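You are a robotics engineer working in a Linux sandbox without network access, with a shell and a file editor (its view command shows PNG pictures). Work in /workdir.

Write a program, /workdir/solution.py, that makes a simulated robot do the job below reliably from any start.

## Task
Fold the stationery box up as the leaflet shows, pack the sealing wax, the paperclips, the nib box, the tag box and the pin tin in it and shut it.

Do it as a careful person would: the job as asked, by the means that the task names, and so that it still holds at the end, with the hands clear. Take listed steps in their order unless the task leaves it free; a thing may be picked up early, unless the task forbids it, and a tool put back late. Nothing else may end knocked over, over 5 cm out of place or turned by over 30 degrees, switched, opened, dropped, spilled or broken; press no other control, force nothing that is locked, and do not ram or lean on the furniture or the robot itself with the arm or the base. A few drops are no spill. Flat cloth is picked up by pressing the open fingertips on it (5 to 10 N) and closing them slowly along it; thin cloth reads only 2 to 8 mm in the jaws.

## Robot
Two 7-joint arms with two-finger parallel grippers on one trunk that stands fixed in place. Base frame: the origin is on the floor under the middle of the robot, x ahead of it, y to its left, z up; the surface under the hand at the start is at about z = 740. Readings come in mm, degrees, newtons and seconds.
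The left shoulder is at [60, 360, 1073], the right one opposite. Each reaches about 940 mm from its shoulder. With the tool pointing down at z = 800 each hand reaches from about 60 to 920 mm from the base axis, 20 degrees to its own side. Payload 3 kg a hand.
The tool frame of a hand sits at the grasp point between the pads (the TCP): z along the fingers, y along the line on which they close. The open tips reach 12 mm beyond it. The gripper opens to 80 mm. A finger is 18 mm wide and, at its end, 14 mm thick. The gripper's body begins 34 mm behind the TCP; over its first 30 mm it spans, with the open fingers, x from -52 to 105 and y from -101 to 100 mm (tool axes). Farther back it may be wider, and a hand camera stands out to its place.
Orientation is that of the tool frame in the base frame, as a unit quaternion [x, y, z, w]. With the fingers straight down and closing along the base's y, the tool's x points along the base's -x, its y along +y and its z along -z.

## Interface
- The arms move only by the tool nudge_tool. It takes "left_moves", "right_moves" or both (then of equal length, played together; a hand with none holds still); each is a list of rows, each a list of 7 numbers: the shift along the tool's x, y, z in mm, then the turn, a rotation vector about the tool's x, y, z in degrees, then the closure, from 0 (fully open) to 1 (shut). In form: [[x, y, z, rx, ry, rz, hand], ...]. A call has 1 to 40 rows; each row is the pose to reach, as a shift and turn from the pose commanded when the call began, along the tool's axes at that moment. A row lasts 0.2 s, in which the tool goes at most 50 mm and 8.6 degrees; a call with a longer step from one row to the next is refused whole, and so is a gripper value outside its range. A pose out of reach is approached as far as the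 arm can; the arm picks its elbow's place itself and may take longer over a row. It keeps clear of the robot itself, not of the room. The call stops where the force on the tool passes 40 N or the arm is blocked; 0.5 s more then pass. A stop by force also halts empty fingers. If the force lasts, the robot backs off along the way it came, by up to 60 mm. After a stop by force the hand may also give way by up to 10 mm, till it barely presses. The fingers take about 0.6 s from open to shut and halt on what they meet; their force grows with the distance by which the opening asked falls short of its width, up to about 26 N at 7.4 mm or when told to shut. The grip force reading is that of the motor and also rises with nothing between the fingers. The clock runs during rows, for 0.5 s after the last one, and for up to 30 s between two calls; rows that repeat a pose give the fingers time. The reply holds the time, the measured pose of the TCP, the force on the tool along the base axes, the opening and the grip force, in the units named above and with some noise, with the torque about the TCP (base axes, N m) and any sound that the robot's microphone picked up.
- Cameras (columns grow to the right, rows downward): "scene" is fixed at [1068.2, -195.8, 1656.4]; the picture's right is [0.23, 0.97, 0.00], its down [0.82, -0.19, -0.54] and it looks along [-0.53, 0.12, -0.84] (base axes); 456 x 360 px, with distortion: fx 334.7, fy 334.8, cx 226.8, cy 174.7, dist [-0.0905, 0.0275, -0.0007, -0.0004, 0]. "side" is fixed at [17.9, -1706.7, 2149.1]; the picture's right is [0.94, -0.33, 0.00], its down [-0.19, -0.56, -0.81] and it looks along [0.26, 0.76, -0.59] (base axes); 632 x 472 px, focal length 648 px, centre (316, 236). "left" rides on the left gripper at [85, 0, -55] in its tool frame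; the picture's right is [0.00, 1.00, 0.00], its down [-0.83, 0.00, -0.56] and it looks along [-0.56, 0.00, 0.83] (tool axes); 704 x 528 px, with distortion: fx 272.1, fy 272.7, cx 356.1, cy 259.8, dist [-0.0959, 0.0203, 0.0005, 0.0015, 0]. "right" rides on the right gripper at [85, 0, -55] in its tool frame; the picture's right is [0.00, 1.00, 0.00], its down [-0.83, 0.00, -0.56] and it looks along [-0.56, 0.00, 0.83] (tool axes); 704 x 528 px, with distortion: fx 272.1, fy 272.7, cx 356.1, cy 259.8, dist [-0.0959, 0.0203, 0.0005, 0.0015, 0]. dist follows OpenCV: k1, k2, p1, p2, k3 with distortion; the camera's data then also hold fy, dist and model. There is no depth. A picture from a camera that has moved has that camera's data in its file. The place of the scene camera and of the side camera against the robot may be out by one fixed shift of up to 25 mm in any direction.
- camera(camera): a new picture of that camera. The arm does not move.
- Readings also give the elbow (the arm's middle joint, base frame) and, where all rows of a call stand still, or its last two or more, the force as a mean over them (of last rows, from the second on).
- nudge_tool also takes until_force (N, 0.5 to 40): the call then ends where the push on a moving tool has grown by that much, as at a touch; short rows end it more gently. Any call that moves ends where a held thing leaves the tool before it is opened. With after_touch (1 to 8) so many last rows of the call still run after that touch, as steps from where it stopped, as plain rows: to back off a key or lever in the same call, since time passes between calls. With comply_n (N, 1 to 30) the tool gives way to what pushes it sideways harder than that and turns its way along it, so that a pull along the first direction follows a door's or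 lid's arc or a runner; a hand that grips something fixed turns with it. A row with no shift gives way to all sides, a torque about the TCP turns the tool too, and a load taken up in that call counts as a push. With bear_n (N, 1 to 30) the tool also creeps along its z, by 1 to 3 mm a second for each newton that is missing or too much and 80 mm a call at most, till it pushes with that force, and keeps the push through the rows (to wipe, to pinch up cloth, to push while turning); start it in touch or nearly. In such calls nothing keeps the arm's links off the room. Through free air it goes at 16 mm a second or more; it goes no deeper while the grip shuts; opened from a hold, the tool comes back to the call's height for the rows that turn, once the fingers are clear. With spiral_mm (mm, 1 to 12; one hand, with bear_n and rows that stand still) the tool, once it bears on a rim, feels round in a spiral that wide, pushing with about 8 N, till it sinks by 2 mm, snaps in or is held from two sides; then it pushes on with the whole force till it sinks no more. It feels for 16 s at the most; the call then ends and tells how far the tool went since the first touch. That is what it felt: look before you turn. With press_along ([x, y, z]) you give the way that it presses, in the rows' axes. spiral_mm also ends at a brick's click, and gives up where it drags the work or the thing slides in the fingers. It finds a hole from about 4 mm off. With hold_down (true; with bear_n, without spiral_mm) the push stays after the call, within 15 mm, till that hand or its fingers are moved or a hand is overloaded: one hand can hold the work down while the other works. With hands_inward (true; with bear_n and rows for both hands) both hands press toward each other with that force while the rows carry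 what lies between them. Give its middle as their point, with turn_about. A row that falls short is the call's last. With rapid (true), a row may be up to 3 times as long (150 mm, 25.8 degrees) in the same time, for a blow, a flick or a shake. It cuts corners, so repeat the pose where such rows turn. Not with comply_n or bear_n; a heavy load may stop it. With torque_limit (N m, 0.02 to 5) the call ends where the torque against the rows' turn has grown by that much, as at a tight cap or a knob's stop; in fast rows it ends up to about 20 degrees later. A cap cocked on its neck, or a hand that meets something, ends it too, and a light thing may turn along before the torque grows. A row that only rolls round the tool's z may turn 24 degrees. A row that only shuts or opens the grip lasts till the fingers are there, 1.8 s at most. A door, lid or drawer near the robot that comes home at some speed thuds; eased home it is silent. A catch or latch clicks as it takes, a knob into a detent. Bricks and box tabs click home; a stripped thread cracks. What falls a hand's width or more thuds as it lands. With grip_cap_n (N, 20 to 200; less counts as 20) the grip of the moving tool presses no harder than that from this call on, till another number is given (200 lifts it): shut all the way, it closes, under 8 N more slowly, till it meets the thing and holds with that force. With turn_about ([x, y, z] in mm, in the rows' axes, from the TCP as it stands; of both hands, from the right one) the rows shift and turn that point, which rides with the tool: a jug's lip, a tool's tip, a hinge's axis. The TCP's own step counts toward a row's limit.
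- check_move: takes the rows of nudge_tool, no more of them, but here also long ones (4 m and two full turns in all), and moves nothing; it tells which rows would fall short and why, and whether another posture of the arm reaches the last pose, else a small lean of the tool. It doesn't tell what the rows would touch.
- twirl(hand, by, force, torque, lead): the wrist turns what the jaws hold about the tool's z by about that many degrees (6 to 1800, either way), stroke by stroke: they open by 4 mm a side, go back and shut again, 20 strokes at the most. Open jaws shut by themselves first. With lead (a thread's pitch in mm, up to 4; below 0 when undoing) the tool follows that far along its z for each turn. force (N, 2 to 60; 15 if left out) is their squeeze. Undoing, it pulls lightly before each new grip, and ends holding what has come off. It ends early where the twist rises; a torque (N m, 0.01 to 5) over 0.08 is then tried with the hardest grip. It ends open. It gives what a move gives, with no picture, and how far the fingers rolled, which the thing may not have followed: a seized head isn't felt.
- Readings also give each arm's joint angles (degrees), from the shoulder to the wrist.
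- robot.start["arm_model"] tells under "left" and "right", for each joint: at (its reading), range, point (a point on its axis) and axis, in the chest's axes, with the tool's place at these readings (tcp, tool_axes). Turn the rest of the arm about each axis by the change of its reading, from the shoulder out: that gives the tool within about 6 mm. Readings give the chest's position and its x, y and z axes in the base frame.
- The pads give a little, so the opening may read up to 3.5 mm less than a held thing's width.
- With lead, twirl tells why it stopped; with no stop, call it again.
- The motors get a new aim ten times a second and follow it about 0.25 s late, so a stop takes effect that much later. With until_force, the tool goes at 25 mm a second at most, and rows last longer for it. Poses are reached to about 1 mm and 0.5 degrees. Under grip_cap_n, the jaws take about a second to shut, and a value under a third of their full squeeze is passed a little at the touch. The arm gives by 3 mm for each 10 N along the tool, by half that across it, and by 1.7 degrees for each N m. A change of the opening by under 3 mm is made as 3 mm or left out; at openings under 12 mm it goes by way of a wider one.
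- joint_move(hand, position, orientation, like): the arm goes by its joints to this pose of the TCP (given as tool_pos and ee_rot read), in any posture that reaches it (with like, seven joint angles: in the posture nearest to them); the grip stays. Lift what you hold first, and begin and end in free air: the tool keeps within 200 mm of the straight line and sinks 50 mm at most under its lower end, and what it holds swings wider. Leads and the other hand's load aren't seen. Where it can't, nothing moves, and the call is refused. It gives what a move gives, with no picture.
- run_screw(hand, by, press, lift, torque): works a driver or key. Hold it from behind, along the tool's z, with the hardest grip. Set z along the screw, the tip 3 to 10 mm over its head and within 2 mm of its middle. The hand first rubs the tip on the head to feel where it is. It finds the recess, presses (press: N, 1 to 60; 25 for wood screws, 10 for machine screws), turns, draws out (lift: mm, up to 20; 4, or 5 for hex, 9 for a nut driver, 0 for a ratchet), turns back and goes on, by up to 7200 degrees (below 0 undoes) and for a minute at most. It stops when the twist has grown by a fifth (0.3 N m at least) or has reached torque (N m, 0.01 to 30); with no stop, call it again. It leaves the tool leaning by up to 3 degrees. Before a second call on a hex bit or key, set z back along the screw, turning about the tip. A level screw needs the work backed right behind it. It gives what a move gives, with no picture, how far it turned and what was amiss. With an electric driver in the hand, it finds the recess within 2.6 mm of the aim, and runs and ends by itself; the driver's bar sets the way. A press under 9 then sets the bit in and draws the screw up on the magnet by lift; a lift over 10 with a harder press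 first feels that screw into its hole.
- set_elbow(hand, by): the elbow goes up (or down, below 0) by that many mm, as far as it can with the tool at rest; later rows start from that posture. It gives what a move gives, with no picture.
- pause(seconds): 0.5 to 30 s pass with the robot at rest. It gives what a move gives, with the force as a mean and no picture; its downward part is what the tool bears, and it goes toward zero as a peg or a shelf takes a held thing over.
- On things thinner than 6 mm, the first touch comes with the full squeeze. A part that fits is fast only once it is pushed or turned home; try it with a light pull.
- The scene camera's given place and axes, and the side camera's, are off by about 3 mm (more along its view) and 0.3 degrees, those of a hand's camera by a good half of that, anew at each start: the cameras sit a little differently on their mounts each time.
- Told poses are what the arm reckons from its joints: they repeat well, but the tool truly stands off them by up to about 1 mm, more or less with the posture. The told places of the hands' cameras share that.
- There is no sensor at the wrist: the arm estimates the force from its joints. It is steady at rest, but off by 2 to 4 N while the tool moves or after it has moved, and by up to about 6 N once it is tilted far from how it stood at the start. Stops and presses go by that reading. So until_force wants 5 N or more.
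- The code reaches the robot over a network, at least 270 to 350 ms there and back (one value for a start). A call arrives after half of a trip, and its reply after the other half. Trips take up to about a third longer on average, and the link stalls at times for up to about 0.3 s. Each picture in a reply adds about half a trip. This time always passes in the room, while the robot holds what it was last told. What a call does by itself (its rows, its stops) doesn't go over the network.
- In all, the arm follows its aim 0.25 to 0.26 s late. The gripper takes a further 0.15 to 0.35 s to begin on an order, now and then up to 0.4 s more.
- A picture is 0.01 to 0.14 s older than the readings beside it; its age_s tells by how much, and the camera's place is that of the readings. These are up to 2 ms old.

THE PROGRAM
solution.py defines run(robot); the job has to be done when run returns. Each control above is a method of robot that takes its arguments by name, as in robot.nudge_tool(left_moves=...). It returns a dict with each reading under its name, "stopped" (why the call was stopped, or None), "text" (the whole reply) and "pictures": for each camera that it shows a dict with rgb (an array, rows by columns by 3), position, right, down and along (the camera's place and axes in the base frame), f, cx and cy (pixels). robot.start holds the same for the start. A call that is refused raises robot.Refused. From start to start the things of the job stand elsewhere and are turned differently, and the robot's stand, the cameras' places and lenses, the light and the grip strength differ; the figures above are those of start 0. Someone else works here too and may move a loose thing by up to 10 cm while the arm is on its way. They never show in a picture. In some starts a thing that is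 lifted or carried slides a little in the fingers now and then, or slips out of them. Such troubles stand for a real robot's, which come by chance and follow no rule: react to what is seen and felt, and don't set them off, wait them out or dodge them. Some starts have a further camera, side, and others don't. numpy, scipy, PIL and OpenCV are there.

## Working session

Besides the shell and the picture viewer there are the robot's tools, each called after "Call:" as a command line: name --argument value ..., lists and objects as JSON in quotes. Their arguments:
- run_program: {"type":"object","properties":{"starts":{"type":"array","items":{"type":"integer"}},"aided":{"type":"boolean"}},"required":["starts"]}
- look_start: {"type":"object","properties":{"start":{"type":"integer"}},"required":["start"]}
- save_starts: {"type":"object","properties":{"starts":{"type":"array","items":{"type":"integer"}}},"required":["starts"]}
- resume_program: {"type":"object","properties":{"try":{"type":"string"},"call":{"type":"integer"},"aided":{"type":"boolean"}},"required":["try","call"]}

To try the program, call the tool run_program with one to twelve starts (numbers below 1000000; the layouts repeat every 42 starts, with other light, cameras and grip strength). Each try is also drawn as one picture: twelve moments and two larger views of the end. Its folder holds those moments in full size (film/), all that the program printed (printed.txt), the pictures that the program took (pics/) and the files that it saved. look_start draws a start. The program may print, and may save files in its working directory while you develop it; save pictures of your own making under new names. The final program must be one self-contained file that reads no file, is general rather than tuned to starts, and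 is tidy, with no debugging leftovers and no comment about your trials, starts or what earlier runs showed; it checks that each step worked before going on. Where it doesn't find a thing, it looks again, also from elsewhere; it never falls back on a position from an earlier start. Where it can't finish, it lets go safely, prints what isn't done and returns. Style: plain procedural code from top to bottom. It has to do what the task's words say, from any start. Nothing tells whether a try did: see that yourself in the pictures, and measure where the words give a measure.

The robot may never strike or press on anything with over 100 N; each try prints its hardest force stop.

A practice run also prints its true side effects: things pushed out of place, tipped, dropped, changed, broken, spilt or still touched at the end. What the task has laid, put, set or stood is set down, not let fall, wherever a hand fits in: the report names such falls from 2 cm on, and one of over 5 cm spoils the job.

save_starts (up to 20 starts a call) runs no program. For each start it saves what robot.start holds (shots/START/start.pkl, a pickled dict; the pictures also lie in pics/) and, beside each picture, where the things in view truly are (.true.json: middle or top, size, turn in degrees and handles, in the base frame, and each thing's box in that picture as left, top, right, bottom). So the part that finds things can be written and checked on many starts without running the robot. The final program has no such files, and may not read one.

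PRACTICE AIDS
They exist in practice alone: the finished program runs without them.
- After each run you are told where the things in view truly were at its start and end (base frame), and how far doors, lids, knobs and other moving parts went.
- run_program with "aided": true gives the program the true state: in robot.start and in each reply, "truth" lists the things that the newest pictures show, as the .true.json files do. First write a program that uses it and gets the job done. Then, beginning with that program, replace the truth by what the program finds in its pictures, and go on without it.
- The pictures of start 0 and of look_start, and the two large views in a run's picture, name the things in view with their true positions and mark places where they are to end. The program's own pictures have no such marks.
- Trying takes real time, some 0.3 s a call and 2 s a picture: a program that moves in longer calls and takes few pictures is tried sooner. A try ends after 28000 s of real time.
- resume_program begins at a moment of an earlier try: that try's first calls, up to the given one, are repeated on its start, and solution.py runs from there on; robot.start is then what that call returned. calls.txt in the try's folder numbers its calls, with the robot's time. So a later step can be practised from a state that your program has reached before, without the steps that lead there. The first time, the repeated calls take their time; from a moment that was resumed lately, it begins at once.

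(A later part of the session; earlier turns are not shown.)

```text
truly, parts that move: stationery box lid turns from 90 (shut) to 0 (open) degrees: 0 at the start, -0.4 to 26.5 on the way, 10.4 at the end; stationery box lid flap turns from 90 (shut) to 0 (open) degrees: 0 at the start, -0.4 to 2.3 on the way, -0.3 at the end; stationery box left lid wing turns from 90 (shut) to 0 (open) degrees: 0 at the start, 0 to 0.1 on the way, 0 at the end; stationery box inner wall turns from 90 (shut) to 0 (open) degrees: 0 at the start, 0 to 110.5 on the way, 99.3 at the end; stationery box right lid wing turns from 90 (shut) to 0 (open) degrees: 0 at the start, 0 to 0.1 on the way, 0.1 at the end; stationery box back wall turns from 90 (shut) to 0 (open) degrees: -0 at the start, -0.1 to 63 on the way, 40.6 at the end; stationery box wall top turns from 90 (shut) to 0 (open) degrees: -0 at the start, -0.1 to 98 on the way, 79.8 at the end; stationery box left back ear turns from 90 (shut) to 0 (open) degrees: 0 at the start, -31.2 to 146.1 on the way, 86.2 at the end

start 338: the program ran to its end; ended at 1176 s after 509 calls; force stops 0; side effects: none; picture: runs/113_start338/film.png
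truly, at the start (base frame, mm): stationery box middle [592.0, 225.0, 741.0], turned 150.0 degrees; sealing wax middle [477.0, -208.0, 749.0], turned -53.0 degrees; stationery box inside top [592.0, 223.0, 743.0], turned 150.0 degrees; paperclips middle [641.0, -162.0, 750.0], turned 13.0 degrees; nib box middle [470.0, 564.0, 749.0], turned 7.0 degrees; tag box middle [613.0, 489.0, 749.0], turned -143.0 degrees; pin tin middle [534.0, -334.0, 750.0], turned -13.0 degrees; stationery box lid flap middle [441.0, -37.0, 741.0], turned to 0.0 degrees (shut 90.0, open 0.0); stationery box right front ear middle [542.0, 378.0, 741.0], turned to -0.0 degrees (shut 90.0, open 0.0); stationery box lid middle [489.0, 46.0, 741.0], turned to 0.0 degrees (shut 90.0, open 0.0); stationery box right side middle [488.0, 285.0, 741.0], turned to 0.0 degrees (shut 90.0, open 0.0); stationery box right lid wing middle [392.0, 99.0, 741.0], turned to 0.0 degrees (shut 90.0, open 0.0); stationery box left lid wing middle [583.0, -12.0, 741.0], turned to 0.0 degrees (shut 90.0, open 0.0); stationery box front wall middle [645.0, 317.0, 741.0], turned to -0.0 degrees (shut 90.0, open 0.0); stationery box wall top middle [659.0, 340.0, 741.0], turned to -0.0 degrees (shut 90.0, open 0.0); stationery box inner wall middle [672.0, 364.0, 741.0], turned to 0.0 degrees (shut 90.0, open 0.0)
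truly, at the end (base frame, mm): stationery box middle [568.0, 74.0, 741.0], turned 180.0 degrees; sealing wax middle [529.0, 70.0, 752.0], turned 180.0 degrees; stationery box inside top [568.0, 72.0, 743.0], turned 180.0 degrees; paperclips middle [535.0, 117.0, 753.0], turned -1.0 degrees; nib box middle [533.0, 29.0, 752.0], turned 0.0 degrees; tag box middle [616.0, 64.0, 752.0], turned 180.0 degrees; pin tin middle [611.0, 109.0, 753.0], turned 37.0 degrees; stationery box wall top middle [569.0, 152.0, 790.0], turned to 80.0 degrees (shut 90.0, open 0.0); stationery box lid flap middle [569.0, 144.0, 772.0], turned to 87.7 degrees (shut 90.0, open 0.0); stationery box front wall middle [569.0, 156.0, 766.0], turned to 89.5 degrees (shut 90.0, open 0.0); stationery box inner wall middle [569.0, 149.0, 767.0], turned to 99.0 degrees (shut 90.0, open 0.0); stationery box right front ear middle [501.0, 153.0, 765.0], turned to 89.6 degrees (shut 90.0, open 0.0); stationery box left front ear middle [636.0, 152.0, 766.0], turned to 89.6 degrees (shut 90.0, open 0.0); stationery box lid middle [568.0, 67.0, 791.0], turned to 91.8 degrees (shut 90.0, open 0.0); stationery box right lid wing middle [477.0, 71.0, 772.0], turned to 94.5 degrees (shut 90.0, open 0.0); stationery box right side middle [472.0, 75.0, 766.0], turned to 90.1 degrees (shut 90.0, open 0.0)
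truly, parts that move: stationery box lid flap turns from 90 (shut) to 0 (open) degrees: 0 at the start, 0 to 135.2 on the way, 87.7 at the end; stationery box right front ear turns from 90 (shut) to 0 (open) degrees: -0 at the start, -27.1 to 146.7 on the way, 89.6 at the end; stationery box lid turns from 90 (shut) to 0 (open) degrees: 0 at the start, -0.5 to 91.9 on the way, 91.8 at the end; stationery box right side turns from 90 (shut) to 0 (open) degrees: 0 at the start, 0 to 147.6 on the way, 90.1 at the end; stationery box right lid wing turns from 90 (shut) to 0 (open) degrees: 0 at the start, 0 to 160.6 on the way, 94.5 at the end; stationery box left lid wing turns from 90 (shut) to 0 (open) degrees: 0 at the start, 0 to 160.7 on the way, 94.7 at the end; stationery box front wall turns from 90 (shut) to 0 (open) degrees: -0 at the start, -0 to 90.5 on the way, 89.5 at the end; stationery box wall top turns from 90 (shut) to 0 (open) degrees: -0 at the start, -0.1 to 97.5 on the way, 80 at the end

start 342: the program ran to its end; ended at 1180 s after 513 calls; force stops 0; side effects: none; picture: runs/113_start342/film.png
truly, at the start (base frame, mm): stationery box middle [654.0, 146.0, 741.0], turned -159.0 degrees; sealing wax middle [588.0, -294.0, 749.0], turned -66.0 degrees; stationery box inside top [655.0, 144.0, 743.0], turned -159.0 degrees; paperclips middle [820.0, -366.0, 750.0], turned -163.0 degrees; nib box middle [656.0, 498.0, 749.0], turned -22.0 degrees; tag box middle [718.0, 400.0, 749.0], turned 35.0 degrees; pin tin middle [682.0, -270.0, 750.0], turned 119.0 degrees; stationery box right lid wing middle [626.0, -89.0, 741.0], turned to 0.0 degrees (shut 90.0, open 0.0); stationery box right front ear middle [503.0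, 202.0, 741.0], turned to -0.0 degrees (shut 90.0, open 0.0); stationery box right back ear middle [580.0, 4.0, 741.0], turned to 0.0 degrees (shut 90.0, open 0.0); stationery box inner wall middle [596.0, 295.0, 741.0], turned to 0.0 degrees (shut 90.0, open 0.0); stationery box wall top middle [606.0, 270.0, 741.0], turned to -0.0 degrees (shut 90.0, open 0.0); stationery box front wall middle [616.0, 244.0, 741.0], turned to -0.0 degrees (shut 90.0, open 0.0); stationery box right side middle [541.0, 102.0, 741.0], turned to 0.0 degrees (shut 90.0, open 0.0); stationery box lid flap middle [763.0, -136.0, 741.0], turned to 0.0 degrees (shut 90.0, open 0.0); stationery box lid middle [728.0, -47.0, 741.0], turned to 0.0 degrees (shut 90.0, open 0.0)
truly, at the end (base frame, mm): stationery box middle [637.0, 68.0, 741.0], turned -179.0 degrees; sealing wax middle [599.0, 63.0, 752.0], turned -178.0 degrees; stationery box inside top [637.0, 66.0, 743.0], turned -179.0 degrees; nib box middle [601.0, 21.0, 752.0], turned 1.0 degrees; tag box middle [684.0, 57.0, 752.0], turned 1.0 degrees; stationery box wall top middle [636.0, 146.0, 790.0], turned to 80.0 degrees (shut 90.0, open 0.0); stationery box right front ear middle [568.0, 145.0, 766.0], turned to 89.6 degrees (shut 90.0, open 0.0); stationery box front wall middle [636.0, 149.0, 766.0], turned to 89.5 degrees (shut 90.0, open 0.0); stationery box inner wall middle [636.0, 142.0, 767.0], turned to 99.0 degrees (shut 90.0, open 0.0); stationery box lid flap middle [636.0, 138.0, 763.0], turned to 86.6 degrees (shut 90.0, open 0.0); stationery box right side middle [540.0, 66.0, 766.0], turned to 89.5 degrees (shut 90.0, open 0.0); stationery box right lid wing middle [546.0, 63.0, 768.0], turned to 93.0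 degrees (shut 90.0, open 0.0); stationery box lid middle [637.0, 62.0, 786.0], turned to 93.4 degrees (shut 90.0, open 0.0); stationery box left front ear middle [703.0, 147.0, 766.0], turned to 89.6 degrees (shut 90.0, open 0.0); stationery box right back ear middle [569.0, -12.0, 766.0], turned to 89.5 degrees (shut 90.0, open 0.0); stationery box back wall middle [638.0, -14.0, 766.0], turned to 89.0 degrees (shut 90.0, open 0.0)
truly, parts that move: stationery box right lid wing turns from 90 (shut) to 0 (open) degrees: 0 at the start, 0 to 158.1 on the way, 93 at the end; stationery box right front ear turns from 90 (shut) to 0 (open) degrees: -0 at the start, -26.4 to 148.7 on the way, 89.6 at the end; stationery box right back ear turns from 90 (shut) to 0 (open) degrees: 0 at the start, -29.5 to 145.3 on the way, 89.5 at the end; stationery box inner wall turns from 90 (shut) to 0 (open) degrees: 0 at the start, 0 to 109.6 on the way, 99 at the end; stationery box wall top turns from 90 (shut) to 0 (open) degrees: -0 at the start, -0.1 to 98.4 on the way, 80 at the end; stationery box front wall turns from 90 (shut) to 0 (open) degrees: -0 at the start, -0 to 90.6 on the way, 89.5 at the end; stationery box right side turns from 90 (shut) to 0 (open) degrees: 0 at the start, 0 to 147.1 on the way, 89.5 at the end; stationery box lid flap turns from 90 (shut) to 0 (open) degrees: 0 at the start, 0 to 136.2 on the way, 86.6 at the end

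start 344: the program ran to its end; ended at 1141 s after 487 calls; force stops 0; side effects: none; picture: runs/113_start344/film.png
truly, at the start (base frame, mm): stationery box middle [644.0, 79.0, 741.0], turned 4.0 degrees; sealing wax middle [705.0, -262.0, 749.0], turned -74.0 degrees; stationery box inside top [644.0, 81.0, 743.0], turned 4.0 degrees; paperclips middle [606.0, -188.0, 750.0], turned -55.0 degrees; nib box middle [560.0, 553.0, 749.0], turned -146.0 degrees; tag box middle [606.0, 480.0, 749.0], turned 13.0 degrees; pin tin middle [484.0, -167.0, 750.0], turned 159.0 degrees; stationery box left lid wing middle [520.0, 281.0, 741.0], turned to 0.0 degrees (shut 90.0, open 0.0); stationery box inner wall middle [655.0, -80.0, 741.0], turned to 0.0 degrees (shut 90.0, open 0.0); stationery box lid middle [630.0, 285.0, 741.0], turned to 0.0 degrees (shut 90.0, open 0.0); stationery box lid flap middle [624.0, 381.0, 741.0], turned to 0.0 degrees (shut 90.0, open 0.0); stationery box left back ear middle [517.0, 176.0, 741.0], turned to 0.0 degrees (shut 90.0, open 0.0); stationery box wall top middle [653.0, -54.0, 741.0], turned to -0.0 degrees (shut 90.0, open 0.0); stationery box front wall middle [651.0, -26.0, 741.0], turned to -0.0 degrees (shut 90.0, open 0.0); stationery box left front ear middle [531.0, -36.0, 741.0], turned to -0.0 degrees (shut 90.0, open 0.0); stationery box back wall middle [637.0, 185.0, 741.0], turned to -0.0 degrees (shut 90.0, open 0.0)
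truly, at the end (base frame, mm): stationery box middle [571.0, -72.0, 741.0], turned -2.0 degrees; sealing wax middle [533.0, -70.0, 752.0], turned 177.0 degrees; stationery box inside top [571.0, -70.0, 743.0], turned -2.0 degrees; paperclips middle [538.0, -23.0, 753.0], turned -3.0 degrees; nib box middle [532.0, -111.0, 752.0], turned 178.0 degrees; tag box middle [618.0, -82.0, 752.0], turned -2.0 degrees; pin tin middle [615.0, -32.0, 753.0], turned -163.0 degrees; stationery box wall top middle [568.0, -150.0, 790.0], turned to 79.6 degrees (shut 90.0, open 0.0); stationery box front wall middle [568.0, -154.0, 766.0], turned to 89.5 degrees (shut 90.0, open 0.0); stationery box inner wall middle [568.0, -147.0, 767.0], turned to 99.4 degrees (shut 90.0, open 0.0); stationery box left front ear middle [501.0, -148.0, 766.0], turned to 89.6 degrees (shut 90.0, open 0.0); stationery box lid flap middle [568.0, -143.0, 763.0], turned to 87.2 degrees (shut 90.0, open 0.0); stationery box lid middle [571.0, -67.0, 786.0], turned to 92.9 degrees (shut 90.0, open 0.0); stationery box left lid wing middle [480.0, -66.0, 768.0], turned to 93.1 degrees (shut 90.0, open 0.0); stationery box left side middle [474.0, -68.0, 766.0], turned to 90.0 degrees (shut 90.0, open 0.0); stationery box right lid wing middle [662.0, -72.0, 768.0], turned to 93.7 degrees (shut 90.0, open 0.0)
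truly, parts that move: stationery box left lid wing turns from 90 (shut) to 0 (open) degrees: 0 at the start, 0 to 158.3 on the way, 93.1 at the end; stationery box inner wall turns from 90 (shut) to 0 (open) degrees: 0 at the start, 0 to 113.3 on the way, 99.4 at the end; stationery box lid turns from 90 (shut) to 0 (open) degrees: 0 at the start, -0.5 to 92.9 on the way, 92.9 at the end; stationery box lid flap turns from 90 (shut) to 0 (open) degrees: 0 at the start, 0 to 134.4 on the way, 87.2 at the end; stationery box left back ear turns from 90 (shut) to 0 (open) degrees: 0 at the start, -27.9 to 145.4 on the way, 86 at the end; stationery box wall top turns from 90 (shut) to 0 (open) degrees: -0 at the start, -0.1 to 96.8 on the way, 79.6 at the end; stationery box front wall turns from 90 (shut) to 0 (open) degrees: -0 at the start, -0 to 90.5 on the way, 89.5 at the end; stationery box left front ear turns from 90 (shut) to 0 (open) degrees: -0 at the start, -24.1 to 148.6 on the way, 89.6 at the end

start 349: the program ran to its end; ended at 1173 s after 501 calls; force stops 0; side effects: none; picture: runs/113_start349/film.png
truly, at the start (base frame, mm): stationery box middle [659.0, 28.0, 741.0], turned -4.0 degrees; sealing wax middle [700.0, -226.0, 749.0], turned -168.0 degrees; stationery box inside top [659.0, 30.0, 743.0], turned -4.0 degrees; paperclips middle [834.0, -266.0, 750.0], turned 176.0 degrees; nib box middle [481.0, 452.0, 749.0], turned 74.0 degrees; tag box middle [618.0, 551.0, 749.0], turned -173.0 degrees; pin tin middle [568.0, -220.0, 750.0], turned 139.0 degrees; stationery box left lid wing middle [564.0, 245.0, 741.0], turned to 0.0 degrees (shut 90.0, open 0.0); stationery box inner wall middle [648.0, -132.0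, 741.0], turned to 0.0 degrees (shut 90.0, open 0.0); stationery box wall top middle [650.0, -105.0, 741.0], turned to -0.0 degrees (shut 90.0, open 0.0); stationery box front wall middle [652.0, -77.0, 741.0], turned to -0.0 degrees (shut 90.0, open 0.0); stationery box left back ear middle [546.0, 142.0, 741.0], turned to 0.0 degrees (shut 90.0, open 0.0); stationery box lid flap middle [681.0, 330.0, 741.0], turned to 0.0 degrees (shut 90.0, open 0.0); stationery box lid middle [674.0, 234.0, 741.0], turned to 0.0 degrees (shut 90.0, open 0.0); stationery box right front ear middle [772.0, -88.0, 741.0], turned to -0.0 degrees (shut 90.0, open 0.0); stationery box left front ear middle [531.0, -70.0, 741.0], turned to -0.0 degrees (shut 90.0, open 0.0)
truly, at the end (base frame, mm): stationery box middle [643.0, -69.0, 741.0], turned -1.0 degrees; sealing wax middle [605.0, -69.0, 752.0], turned 178.0 degrees; stationery box inside top [643.0, -68.0, 743.0], turned -1.0 degrees; paperclips middle [610.0, -23.0, 753.0], turned 179.0 degrees; tag box middle [690.0, -80.0, 752.0], turned 179.0 degrees; pin tin middle [686.0, -29.0, 753.0], turned 178.0 degrees; stationery box wall top middle [641.0, -148.0, 790.0], turned to 79.8 degrees (shut 90.0, open 0.0); stationery box left front ear middle [573.0, -146.0, 766.0], turned to 89.6 degrees (shut 90.0, open 0.0); stationery box lid flap middle [641.0, -139.0, 774.0], turned to 88.2 degrees (shut 90.0, open 0.0); stationery box front wall middle [641.0, -151.0, 766.0], turned to 89.5 degrees (shut 90.0, open 0.0); stationery box inner wall middle [641.0, -144.0, 767.0], turned to 99.3 degrees (shut 90.0, open 0.0); stationery box left lid wing middle [551.0, -64.0, 773.0], turned to 92.5 degrees (shut 90.0, open 0.0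); stationery box left side middle [546.0, -67.0, 766.0], turned to 89.8 degrees (shut 90.0, open 0.0); stationery box lid middle [643.0, -62.0, 792.0], turned to 91.2 degrees (shut 90.0, open 0.0); stationery box right front ear middle [708.0, -149.0, 766.0], turned to 89.6 degrees (shut 90.0, open 0.0); stationery box left back ear middle [575.0, 11.0, 766.0], turned to 89.4 degrees (shut 90.0, open 0.0)
truly, parts that move: stationery box left lid wing turns from 90 (shut) to 0 (open) degrees: 0 at the start, 0 to 157.3 on the way, 92.5 at the end; stationery box inner wall turns from 90 (shut) to 0 (open) degrees: 0 at the start, 0 to 111 on the way, 99.3 at the end; stationery box wall top turns from 90 (shut) to 0 (open) degrees: -0 at the start, -0.1 to 97.3 on the way, 79.8 at the end; stationery box front wall turns from 90 (shut) to 0 (open) degrees: -0 at the start, -0 to 90.5 on the way, 89.5 at the end; stationery box left back ear turns from 90 (shut) to 0 (open) degrees: 0 at the start, -29.6 to 148.5 on the way, 89.4 at the end; stationery box lid flap turns from 90 (shut) to 0 (open) degrees: 0 at the start, 0 to 134.9 on the way, 88.2 at the end; stationery box lid turns from 90 (shut) to 0 (open) degrees: 0 at the start, -0.5 to 92 on the way, 91.2 at the end; stationery box right front ear turns from 90 (shut) to 0 (open) degrees: -0 at the start, -31.7 to 145.1 on the way, 89.6 at the end

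start 353: the program ran to its end; ended at 1218 s after 520 calls; force stops 0; side effects: none; picture: runs/113_start353/film.png
truly, at the start (base frame, mm): stationery box middle [621.0, -53.0, 741.0], turned 26.0 degrees; sealing wax middle [476.0, -335.0, 749.0], turned 62.0 degrees; stationery box inside top [621.0, -51.0, 743.0], turned 26.0 degrees; paperclips middle [602.0, -412.0, 750.0], turned -144.0 degrees; nib box middle [565.0, 348.0, 749.0], turned 90.0 degrees; tag box middle [663.0, 312.0, 749.0], turned 4.0 degrees; pin tin middle [729.0, -320.0, 750.0], turned -115.0 degrees; stationery box right lid wing middle [628.0, 184.0, 741.0], turned to 0.0 degrees (shut 90.0, open 0.0); stationery box right back ear middle [683.0, 95.0, 741.0], turned to 0.0 degrees (shut 90.0, open 0.0); stationery box lid middle [530.0, 132.0, 741.0], turned to 0.0 degrees (shut 90.0, open 0.0); stationery box lid flap middle [488.0, 219.0, 741.0], turned to 0.0 degrees (shut 90.0, open 0.0); stationery box back wall middle [575.0, 42.0, 741.0], turned to -0.0 degrees (shut 90.0, open 0.0); stationery box left front ear middle [561.0, -202.0, 741.0], turned to -0.0 degrees (shut 90.0, open 0.0); leaflet middle [911.0, 55.0, 873.0], turned -86.0 degrees; stationery box right side middle [730.0, 0.0, 741.0], turned to 0.0 degrees (shut 90.0, open 0.0); stationery box left side middle [513.0, -106.0, 741.0], turned to 0.0 degrees (shut 90.0, open 0.0)
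truly, at the end (base frame, mm): stationery box middle [576.0, -69.0, 741.0], turned 1.0 degrees; sealing wax middle [538.0, -70.0, 752.0], turned 0.0 degrees; stationery box inside top [576.0, -68.0, 743.0], turned 1.0 degrees; paperclips middle [541.0, -25.0, 753.0], turned -179.0 degrees; nib box middle [540.0, -112.0, 752.0], turned 1.0 degrees; tag box middle [626.0, -78.0, 752.0], turned 1.0 degrees; pin tin middle [618.0, -26.0, 753.0], turned -74.0 degrees; stationery box lid flap middle [574.0, 144.0, 898.0], turned to 79.5 degrees (shut 90.0, open 0.0); stationery box lid middle [575.0, 103.0, 827.0], turned to 7.4 degrees (shut 90.0, open 0.0); stationery box left lid wing middle [484.0, 91.0, 842.0], turned to 93.9 degrees (shut 90.0, open 0.0); stationery box wall top middle [577.0, -148.0, 790.0], turned to 80.1 degrees (shut 90.0, open 0.0); stationery box right lid wing middle [665.0, 93.0, 842.0], turned to 93.8 degrees (shut 90.0, open 0.0); stationery box front wall middle [577.0, -151.0, 766.0], turned to 89.5 degrees (shut 90.0, open 0.0); stationery box left front ear middle [510.0, -148.0, 765.0], turned to 89.6 degrees (shut 90.0, open 0.0); stationery box inner wall middle [577.0, -144.0, 767.0], turned to 98.9 degrees (shut 90.0, open 0.0); stationery box right front ear middle [645.0, -147.0, 766.0], turned to 89.6 degrees (shut 90.0, open 0.0)
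truly, parts that move: stationery box right lid wing turns from 90 (shut) to 0 (open) degrees: 0 at the start, 0 to 159.3 on the way, 93.8 at the end; stationery box right back ear turns from 90 (shut) to 0 (open) degrees: 0 at the start, -41.2 to 146.7 on the way, 85.9 at the end; stationery box lid turns from 90 (shut) to 0 (open) degrees: 0 at the start, -0.5 to 26.5 on the way, 7.4 at the end; stationery box lid flap turns from 90 (shut) to 0 (open) degrees: 0 at the start, 0 to 135.6 on the way, 79.5 at the end; stationery box back wall turns from 90 (shut) to 0 (open) degrees: -0 at the start, -0.1 to 38.8 on the way, 38.7 at the end; stationery box left front ear turns from 90 (shut) to 0 (open) degrees: -0 at the start, -26.4 to 146.2 on the way, 89.6 at the end; stationery box right side turns from 90 (shut) to 0 (open) degrees: 0 at the start, 0 to 149.9 on the way, 88.8 at the end; stationery box left side turns from 90 (shut) to 0 (open) degrees: 0 at the start, 0 to 147.4 on the way, 90.2 at the end

start 358: the program ran to its end; ended at 1331 s after 565 calls; force stops 0; side effects: none; picture: runs/113_start358/film.png
truly, at the start (base frame, mm): stationery box middle [700.0, -35.0, 741.0], turned -12.0 degrees; sealing wax middle [564.0, -255.0, 749.0], turned 148.0 degrees; stationery box inside top [700.0, -33.0, 743.0], turned -12.0 degrees; paperclips middle [721.0, -416.0, 750.0], turned -105.0 degrees; nib box middle [564.0, 213.0, 749.0], turned -131.0 degrees; tag box middle [637.0, 330.0, 749.0], turned -32.0 degrees; pin tin middle [539.0, -340.0, 750.0], turned -161.0 degrees; stationery box left back ear middle [604.0, 93.0, 741.0], turned to 0.0 degrees (shut 90.0, open 0.0); stationery box left front ear middle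 [559.0, -114.0, 741.0], turned to -0.0 degrees (shut 90.0, open 0.0); stationery box left side middle [582.0, -9.0, 741.0], turned to 0.0 degrees (shut 90.0, open 0.0); stationery box left lid wing middle [636.0, 193.0, 741.0], turned to 0.0 degrees (shut 90.0, open 0.0); stationery box inner wall middle [666.0, -191.0, 741.0], turned to 0.0 degrees (shut 90.0, open 0.0); stationery box wall top middle [672.0, -165.0, 741.0], turned to -0.0 degrees (shut 90.0, open 0.0); stationery box front wall middle [678.0, -138.0, 741.0], turned to -0.0 degrees (shut 90.0, open 0.0); stationery box back wall middle [722.0, 69.0, 741.0], turned to -0.0 degrees (shut 90.0, open 0.0); stationery box lid middle [743.0, 167.0, 741.0], turned to 0.0 degrees (shut 90.0, open 0.0)
truly, at the end (base frame, mm): stationery box middle [650.0, -70.0, 741.0], turned -1.0 degrees; sealing wax middle [613.0, -71.0, 752.0], turned 179.0 degrees; stationery box inside top [650.0, -68.0, 743.0], turned -1.0 degrees; paperclips middle [616.0, -24.0, 753.0], turned -1.0 degrees; nib box middle [611.0, -111.0, 752.0], turned 179.0 degrees; tag box middle [697.0, -80.0, 752.0], turned -1.0 degrees; pin tin middle [694.0, -28.0, 753.0], turned -113.0 degrees; stationery box wall top middle [648.0, -149.0, 790.0], turned to 80.4 degrees (shut 90.0, open 0.0); stationery box left front ear middle [581.0, -147.0, 766.0], turned to 89.6 degrees (shut 90.0, open 0.0); stationery box lid flap middle [648.0, -140.0, 772.0], turned to 87.7 degrees (shut 90.0, open 0.0); stationery box front wall middle [648.0, -152.0, 766.0], turned to 89.5 degrees (shut 90.0, open 0.0); stationery box inner wall middle [648.0, -145.0, 767.0], turned to 98.7 degrees (shut 90.0, open 0.0); stationery box left lid wing middle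 [559.0, -64.0, 772.0], turned to 93.8 degrees (shut 90.0, open 0.0); stationery box left side middle [553.0, -68.0, 766.0], turned to 89.8 degrees (shut 90.0, open 0.0); stationery box lid middle [650.0, -63.0, 791.0], turned to 91.8 degrees (shut 90.0, open 0.0); stationery box right front ear middle [716.0, -150.0, 766.0], turned to 89.6 degrees (shut 90.0, open 0.0)
truly, parts that move: stationery box left back ear turns from 90 (shut) to 0 (open) degrees: 0 at the start, -32.1 to 148.4 on the way, 87.1 at the end; stationery box left front ear turns from 90 (shut) to 0 (open) degrees: -0 at the start, -27.8 to 147.6 on the way, 89.6 at the end; stationery box left side turns from 90 (shut) to 0 (open) degrees: 0 at the start, 0 to 147.6 on the way, 89.8 at the end; stationery box left lid wing turns from 90 (shut) to 0 (open) degrees: 0 at the start, 0 to 159.3 on the way, 93.8 at the end; stationery box inner wall turns from 90 (shut) to 0 (open) degrees: 0 at the start, -0.4 to 107.1 on the way, 98.7 at the end; stationery box wall top turns from 90 (shut) to 0 (open) degrees: -0 at the start, -0.1 to 98.5 on the way, 80.4 at the end; stationery box front wall turns from 90 (shut) to 0 (open) degrees: -0 at the start, -0 to 90.6 on the way, 89.5 at the end; stationery box back wall turns from 90 (shut) to 0 (open) degrees: -0 at the start, -1 to 90.5 on the way, 87.3 at the end

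start 362: the program ran to its end; ended at 1152 s after 492 calls; force stops 0; side effects: none; picture: runs/113_start362/film.png
truly, at the start (base frame, mm): stationery box middle [674.0, 42.0, 741.0], turned -5.0 degrees; sealing wax middle [663.0, -258.0, 749.0], turned -89.0 degrees; stationery box inside top [674.0, 44.0, 743.0], turned -5.0 degrees; paperclips middle [754.0, -212.0, 750.0], turned -29.0 degrees; nib box middle [570.0, 459.0, 749.0], turned -138.0 degrees; tag box middle [668.0, 434.0, 749.0], turned -179.0 degrees; pin tin middle [736.0, -329.0, 750.0], turned 133.0 degrees; stationery box left lid wing middle [580.0, 259.0, 741.0], turned to 0.0 degrees (shut 90.0, open 0.0); stationery box inner wall middle [661.0, -118.0, 741.0], turned to 0.0 degrees (shut 90.0, open 0.0); stationery box left front ear middle [545.0, -56.0, 741.0], turned to -0.0 degrees (shut 90.0, open 0.0); stationery box lid flap middle [698.0, 343.0, 741.0], turned to 0.0 degrees (shut 90.0, open 0.0); stationery box wall top middle [663.0, -91.0, 741.0], turned to -0.0 degrees (shut 90.0, open 0.0); stationery box lid middle [690.0, 248.0, 741.0], turned to 0.0 degrees (shut 90.0, open 0.0); stationery box front wall middle [666.0, -63.0, 741.0], turned to -0.0 degrees (shut 90.0, open 0.0); stationery box left back ear middle [562.0, 156.0, 741.0], turned to 0.0 degrees (shut 90.0, open 0.0); stationery box back wall middle [682.0, 147.0, 741.0], turned to -0.0 degrees (shut 90.0, open 0.0)
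truly, at the end (base frame, mm): stationery box middle [629.0, -69.0, 741.0], turned -1.0 degrees; sealing wax middle [593.0, -69.0, 752.0], turned 179.0 degrees; stationery box inside top [629.0, -67.0, 743.0], turned -1.0 degrees; paperclips middle [595.0, -22.0, 753.0], turned -1.0 degrees; nib box middle [592.0, -111.0, 752.0], turned 179.0 degrees; tag box middle [676.0, -79.0, 752.0], turned 179.0 degrees; pin tin middle [673.0, -26.0, 753.0], turned -178.0 degrees; stationery box wall top middle [628.0, -148.0, 790.0], turned to 80.1 degrees (shut 90.0, open 0.0); stationery box left front ear middle [561.0, -146.0, 766.0], turned to 89.6 degrees (shut 90.0, open 0.0); stationery box lid flap middle [628.0, -139.0, 773.0], turned to 87.8 degrees (shut 90.0, open 0.0); stationery box front wall middle [628.0, -151.0, 766.0], turned to 89.5 degrees (shut 90.0, open 0.0); stationery box inner wall middle [628.0, -144.0, 767.0], turned to 98.9 degrees (shut 90.0, open 0.0); stationery box left lid wing middle [538.0, -64.0, 772.0], turned to 93.2 degrees (shut 90.0, open 0.0); stationery box lid middle [629.0, -62.0, 791.0], turned to 91.6 degrees (shut 90.0, open 0.0); stationery box left side middle [533.0, -68.0, 766.0], turned to 90.0 degrees (shut 90.0, open 0.0); stationery box right front ear middle [695.0, -149.0, 766.0], turned to 89.6 degrees (shut 90.0, open 0.0)
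truly, parts that move: stationery box left lid wing turns from 90 (shut) to 0 (open) degrees: 0 at the start, 0 to 158.4 on the way, 93.2 at the end; stationery box inner wall turns from 90 (shut) to 0 (open) degrees: 0 at the start, 0 to 111.6 on the way, 98.9 at the end; stationery box left front ear turns from 90 (shut) to 0 (open) degrees: -0 at the start, -26.5 to 148.1 on the way, 89.6 at the end; stationery box lid flap turns from 90 (shut) to 0 (open) degrees: 0 at the start, 0 to 135.9 on the way, 87.8 at the end; stationery box wall top turns from 90 (shut) to 0 (open) degrees: -0 at the start, -0.1 to 97.8 on the way, 80.1 at the end; stationery box lid turns from 90 (shut) to 0 (open) degrees: 0 at the start, -0.5 to 92 on the way, 91.6 at the end; stationery box front wall turns from 90 (shut) to 0 (open) degrees: -0 at the start, -0 to 90.5 on the way, 89.5 at the end; stationery box left back ear turns from 90 (shut) to 0 (open) degrees: 0 at the start, -30.9 to 146.8 on the way, 85.9 at the end

start 372: the program ran to its end; ended at 1186 s after 513 calls; force stops 0; side effects: none; picture: runs/113_start372/film.png
truly, at the start (base frame, mm): stationery box middle [628.0, 87.0, 741.0], turned 17.0 degrees; sealing wax middle [809.0, -276.0, 749.0], turned 35.0 degrees; stationery box inside top [627.0, 88.0, 743.0], turned 17.0 degrees; paperclips middle [656.0, -273.0, 750.0], turned -35.0 degrees; nib box middle [689.0, 454.0, 749.0], turned 179.0 degrees; tag box middle [619.0, 567.0, 749.0], turned -111.0 degrees; pin tin middle [654.0, -164.0, 750.0], turned -153.0 degrees; stationery box left lid wing middle [461.0, 254.0, 741.0], turned to 0.0 degrees (shut 90.0, open 0.0); stationery box lid flap middle [539.0, 376.0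, 741.0], turned to 0.0 degrees (shut 90.0, open 0.0); stationery box lid middle [567.0, 284.0, 741.0], turned to -0.0 degrees (shut 90.0, open 0.0); stationery box left back ear middle [482.0, 152.0, 741.0], turned to 0.0 degrees (shut 90.0, open 0.0); stationery box back wall middle [597.0, 188.0, 741.0], turned to -0.0 degrees (shut 90.0, open 0.0); stationery box inner wall middle [675.0, -66.0, 741.0], turned to -0.0 degrees (shut 90.0, open 0.0); stationery box left front ear middle [544.0, -51.0, 741.0], turned to -0.0 degrees (shut 90.0, open 0.0); stationery box wall top middle [667.0, -41.0, 741.0], turned to -0.0 degrees (shut 90.0, open 0.0); stationery box right lid wing middle [672.0, 319.0, 741.0], turned to 0.0 degrees (shut 90.0, open 0.0)
truly, at the end (base frame, mm): stationery box middle [643.0, -71.0, 741.0], turned 0.0 degrees; sealing wax middle [606.0, -71.0, 752.0], turned 0.0 degrees; stationery box inside top [643.0, -70.0, 743.0], turned 0.0 degrees; paperclips middle [610.0, -26.0, 753.0], turned 0.0 degrees; nib box middle [607.0, -114.0, 752.0], turned -180.0 degrees; tag box middle [693.0, -82.0, 752.0], turned 0.0 degrees; pin tin middle [687.0, -29.0, 753.0], turned -112.0 degrees; stationery box wall top middle [643.0, -150.0, 790.0], turned to 80.0 degrees (shut 90.0, open 0.0); stationery box left front ear middle [576.0, -150.0, 766.0], turned to 89.6 degrees (shut 90.0, open 0.0); stationery box front wall middle [643.0, -153.0, 766.0], turned to 89.5 degrees (shut 90.0, open 0.0); stationery box lid flap middle [643.0, -142.0, 769.0], turned to 86.9 degrees (shut 90.0, open 0.0); stationery box inner wall middle [643.0, -146.0, 767.0], turned to 99.0 degrees (shut 90.0, open 0.0); stationery box left lid wing middle [552.0, -67.0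, 771.0], turned to 92.4 degrees (shut 90.0, open 0.0); stationery box left side middle [547.0, -71.0, 766.0], turned to 89.8 degrees (shut 90.0, open 0.0); stationery box lid middle [643.0, -64.0, 789.0], turned to 92.8 degrees (shut 90.0, open 0.0); stationery box right front ear middle [711.0, -150.0, 766.0], turned to 89.6 degrees (shut 90.0, open 0.0)
truly, parts that move: stationery box left lid wing turns from 90 (shut) to 0 (open) degrees: 0 at the start, 0 to 157.1 on the way, 92.4 at the end; stationery box lid flap turns from 90 (shut) to 0 (open) degrees: 0 at the start, 0 to 136.1 on the way, 86.9 at the end; stationery box lid turns from 90 (shut) to 0 (open) degrees: -0 at the start, -0.4 to 92.8 on the way, 92.8 at the end; stationery box left back ear turns from 90 (shut) to 0 (open) degrees: 0 at the start, -30.5 to 147 on the way, 86 at the end; stationery box back wall turns from 90 (shut) to 0 (open) degrees: -0 at the start, -0.1 to 90.5 on the way, 87.4 at the end; stationery box inner wall turns from 90 (shut) to 0 (open) degrees: -0 at the start, -0 to 109.5 on the way, 99 at the end; stationery box left front ear turns from 90 (shut) to 0 (open) degrees: -0 at the start, -26 to 148.5 on the way, 89.6 at the end; stationery box wall top turns from 90 (shut) to 0 (open) degrees: -0 at the start, -0.1 to 97.6 on the way, 80 at the end

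start 376: the program ran to its end; ended at 934 s after 397 calls; force stops 0; side effects: none; picture: runs/113_start376/film.png
truly, at the start (base frame, mm): stationery box middle [678.0, -5.0, 741.0], turned 33.0 degrees; sealing wax middle [658.0, -252.0, 749.0], turned 104.0 degrees; stationery box inside top [677.0, -4.0, 743.0], turned 33.0 degrees; paperclips middle [755.0, -265.0, 750.0], turned 157.0 degrees; nib box middle [626.0, 412.0, 749.0], turned -143.0 degrees; tag box middle [717.0, 535.0, 749.0], turned -70.0 degrees; pin tin middle [898.0, -131.0, 750.0], turned -55.0 degrees; stationery box lid flap middle [511.0, 247.0, 741.0], turned to 0.0 degrees (shut 90.0, open 0.0); stationery box lid middle [564.0, 167.0, 741.0], turned to -0.0 degrees (shut 90.0, open 0.0); stationery box left lid wing middle [470.0, 109.0, 741.0], turned to 0.0 degrees (shut 90.0, open 0.0); stationery box right lid wing middle [655.0, 230.0, 741.0], turned to 0.0 degrees (shut 90.0, open 0.0); stationery box back wall middle [619.0, 83.0, 741.0], turned to -0.0 degrees (shut 90.0, open 0.0); stationery box left back ear middle [519.0, 16.0, 741.0], turned to 0.0 degrees (shut 90.0, open 0.0); stationery box right back ear middle [720.0, 149.0, 741.0], turned to 0.0 degrees (shut 90.0, open 0.0); stationery box left side middle [577.0, -72.0, 741.0], turned to 0.0 degrees (shut 90.0, open 0.0); stationery box left front ear middle [636.0, -161.0, 741.0], turned to -0.0 degrees (shut 90.0, open 0.0)
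truly, at the end (base frame, mm): stationery box middle [635.0, -74.0, 741.0], turned 5.0 degrees; sealing wax middle [750.0, -404.0, 749.0], turned 104.0 degrees; stationery box inside top [635.0, -73.0, 743.0], turned 5.0 degrees; paperclips middle [786.0, -310.0, 750.0], turned 157.0 degrees; nib box middle [626.0, 412.0, 749.0], turned -143.0 degrees; tag box middle [717.0, 535.0, 749.0], turned -70.0 degrees; pin tin middle [666.0, -426.0, 750.0], turned -55.0 degrees; stationery box lid flap middle [612.0, 200.0, 838.0], turned to 0.7 degrees (shut 90.0, open 0.0); stationery box left lid wing middle [508.0, 112.0, 788.0], turned to 0.0 degrees (shut 90.0, open 0.0); stationery box wall top middle [642.0, -152.0, 790.0], turned to 79.9 degrees (shut 90.0, open 0.0); stationery box left front ear middle [575.0, -158.0, 765.0], turned to 89.6 degrees (shut 90.0, open 0.0); stationery box lid middle [619.0, 119.0, 786.0], turned to 28.7 degrees (shut 90.0, open 0.0); stationery box front wall middle [642.0, -156.0, 766.0], turned to 89.5 degrees (shut 90.0, open 0.0); stationery box inner wall middle [641.0, -149.0, 767.0], turned to 99.1 degrees (shut 90.0, open 0.0); stationery box left side middle [539.0, -82.0, 766.0], turned to 90.1 degrees (shut 90.0, open 0.0); stationery box right lid wing middle [728.0, 131.0, 788.0], turned to 0.1 degrees (shut 90.0, open 0.0)
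truly, parts that move: stationery box lid flap turns from 90 (shut) to 0 (open) degrees: 0 at the start, 0 to 2.5 on the way, 0.7 at the end; stationery box lid turns from 90 (shut) to 0 (open) degrees: -0 at the start, -0.5 to 79.9 on the way, 28.7 at the end; stationery box left lid wing turns from 90 (shut) to 0 (open) degrees: 0 at the start, 0 to 0 on the way, 0 at the end; stationery box right lid wing turns from 90 (shut) to 0 (open) degrees: 0 at the start, 0 to 0.1 on the way, 0.1 at the end; stationery box back wall turns from 90 (shut) to 0 (open) degrees: -0 at the start, -1.3 to 4.5 on the way, 3.5 at the end; stationery box left back ear turns from 90 (shut) to 0 (open) degrees: 0 at the start, -32.4 to 147 on the way, 81.8 at the end; stationery box right back ear turns from 90 (shut) to 0 (open) degrees: 0 at the start, -35.6 to 146.2 on the way, 83 at the end; stationery box left side turns from 90 (shut) to 0 (open) degrees: 0 at the start, 0 to 147.7 on the way, 90.1 at the end
```

```bash
cd /workdir && ls && ls runs | tail -15 && cat brief.sh && wc -l src/*.py
```

```text
brief.sh
build.py
data.py
dev.py
e.py
ed.py
errs.sh
exp.py
exp_049.py
exp_056.py
exp_059.py
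exp_061.py
exp_070.py
exp_front.py
exp_front2.py
exp_sides.py
geo.py
last.sh
lay.py
lib.py
lib_old.py
lifts.py
lifts2.py
lifts3.py
m_arm.py
m_drag.py
m_drop.py
m_edge.py
m_edge2.py
m_edge3.py
m_edge4.py
m_front.py
m_lock.py
m_order.py
m_pack.py
m_place.py
m_slip.py
m_tip.py
m_under.py
mk.sh
mont.py
packed_109.png
packed_montage.py
packopt.py
peaks.py
pics
runs
shots
shuts.py
solution.py
solution_100.py
solution_108.py
src
src_077
src_091
src_094
src_096
src_099
src_100
src_106
src_107
src_108
start0
summ.py
t1.py
td.py
te.py
th.py
tl.py
to.py
tp.py
ts.py
tt.py
tv.py
tw.py
110_start296
111_start296
112_start296
113_start329
113_start335
113_start336
113_start338
113_start342
113_start344
113_start349
113_start353
113_start358
113_start362
113_start372
113_start376
#!/bin/bash
for d in $(ls -d /workdir/runs/* | sort -V | tail -${1:-1}); do echo "## $d"; grep -E "${2:-^   [!~]|MARK|Trying|broke off|Stopped|Error|Refused|HELD|MISSING|folded,|failed}" $d/log.txt | sed -e 's/approached as far as the arm can//' -e 's/; the commanded pose.*//' -e 's/ \[[-0-9 ]*\] \[[-0-9 ]*\]$//' | cut -c1-170 | awk '/^MARK/{printf "%s:%s ",$2,substr($4,1,5);m=1;next}{if(m)print "";m=0;print}'; echo; done
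  176 src/10_model.py
  370 src/20_vision.py
  246 src/30_motion.py
  255 src/40_things.py
   92 src/45_blank.py
  331 src/50_fold.py
  123 src/60_pack.py
   25 src/90_run.py
 1618 total
```

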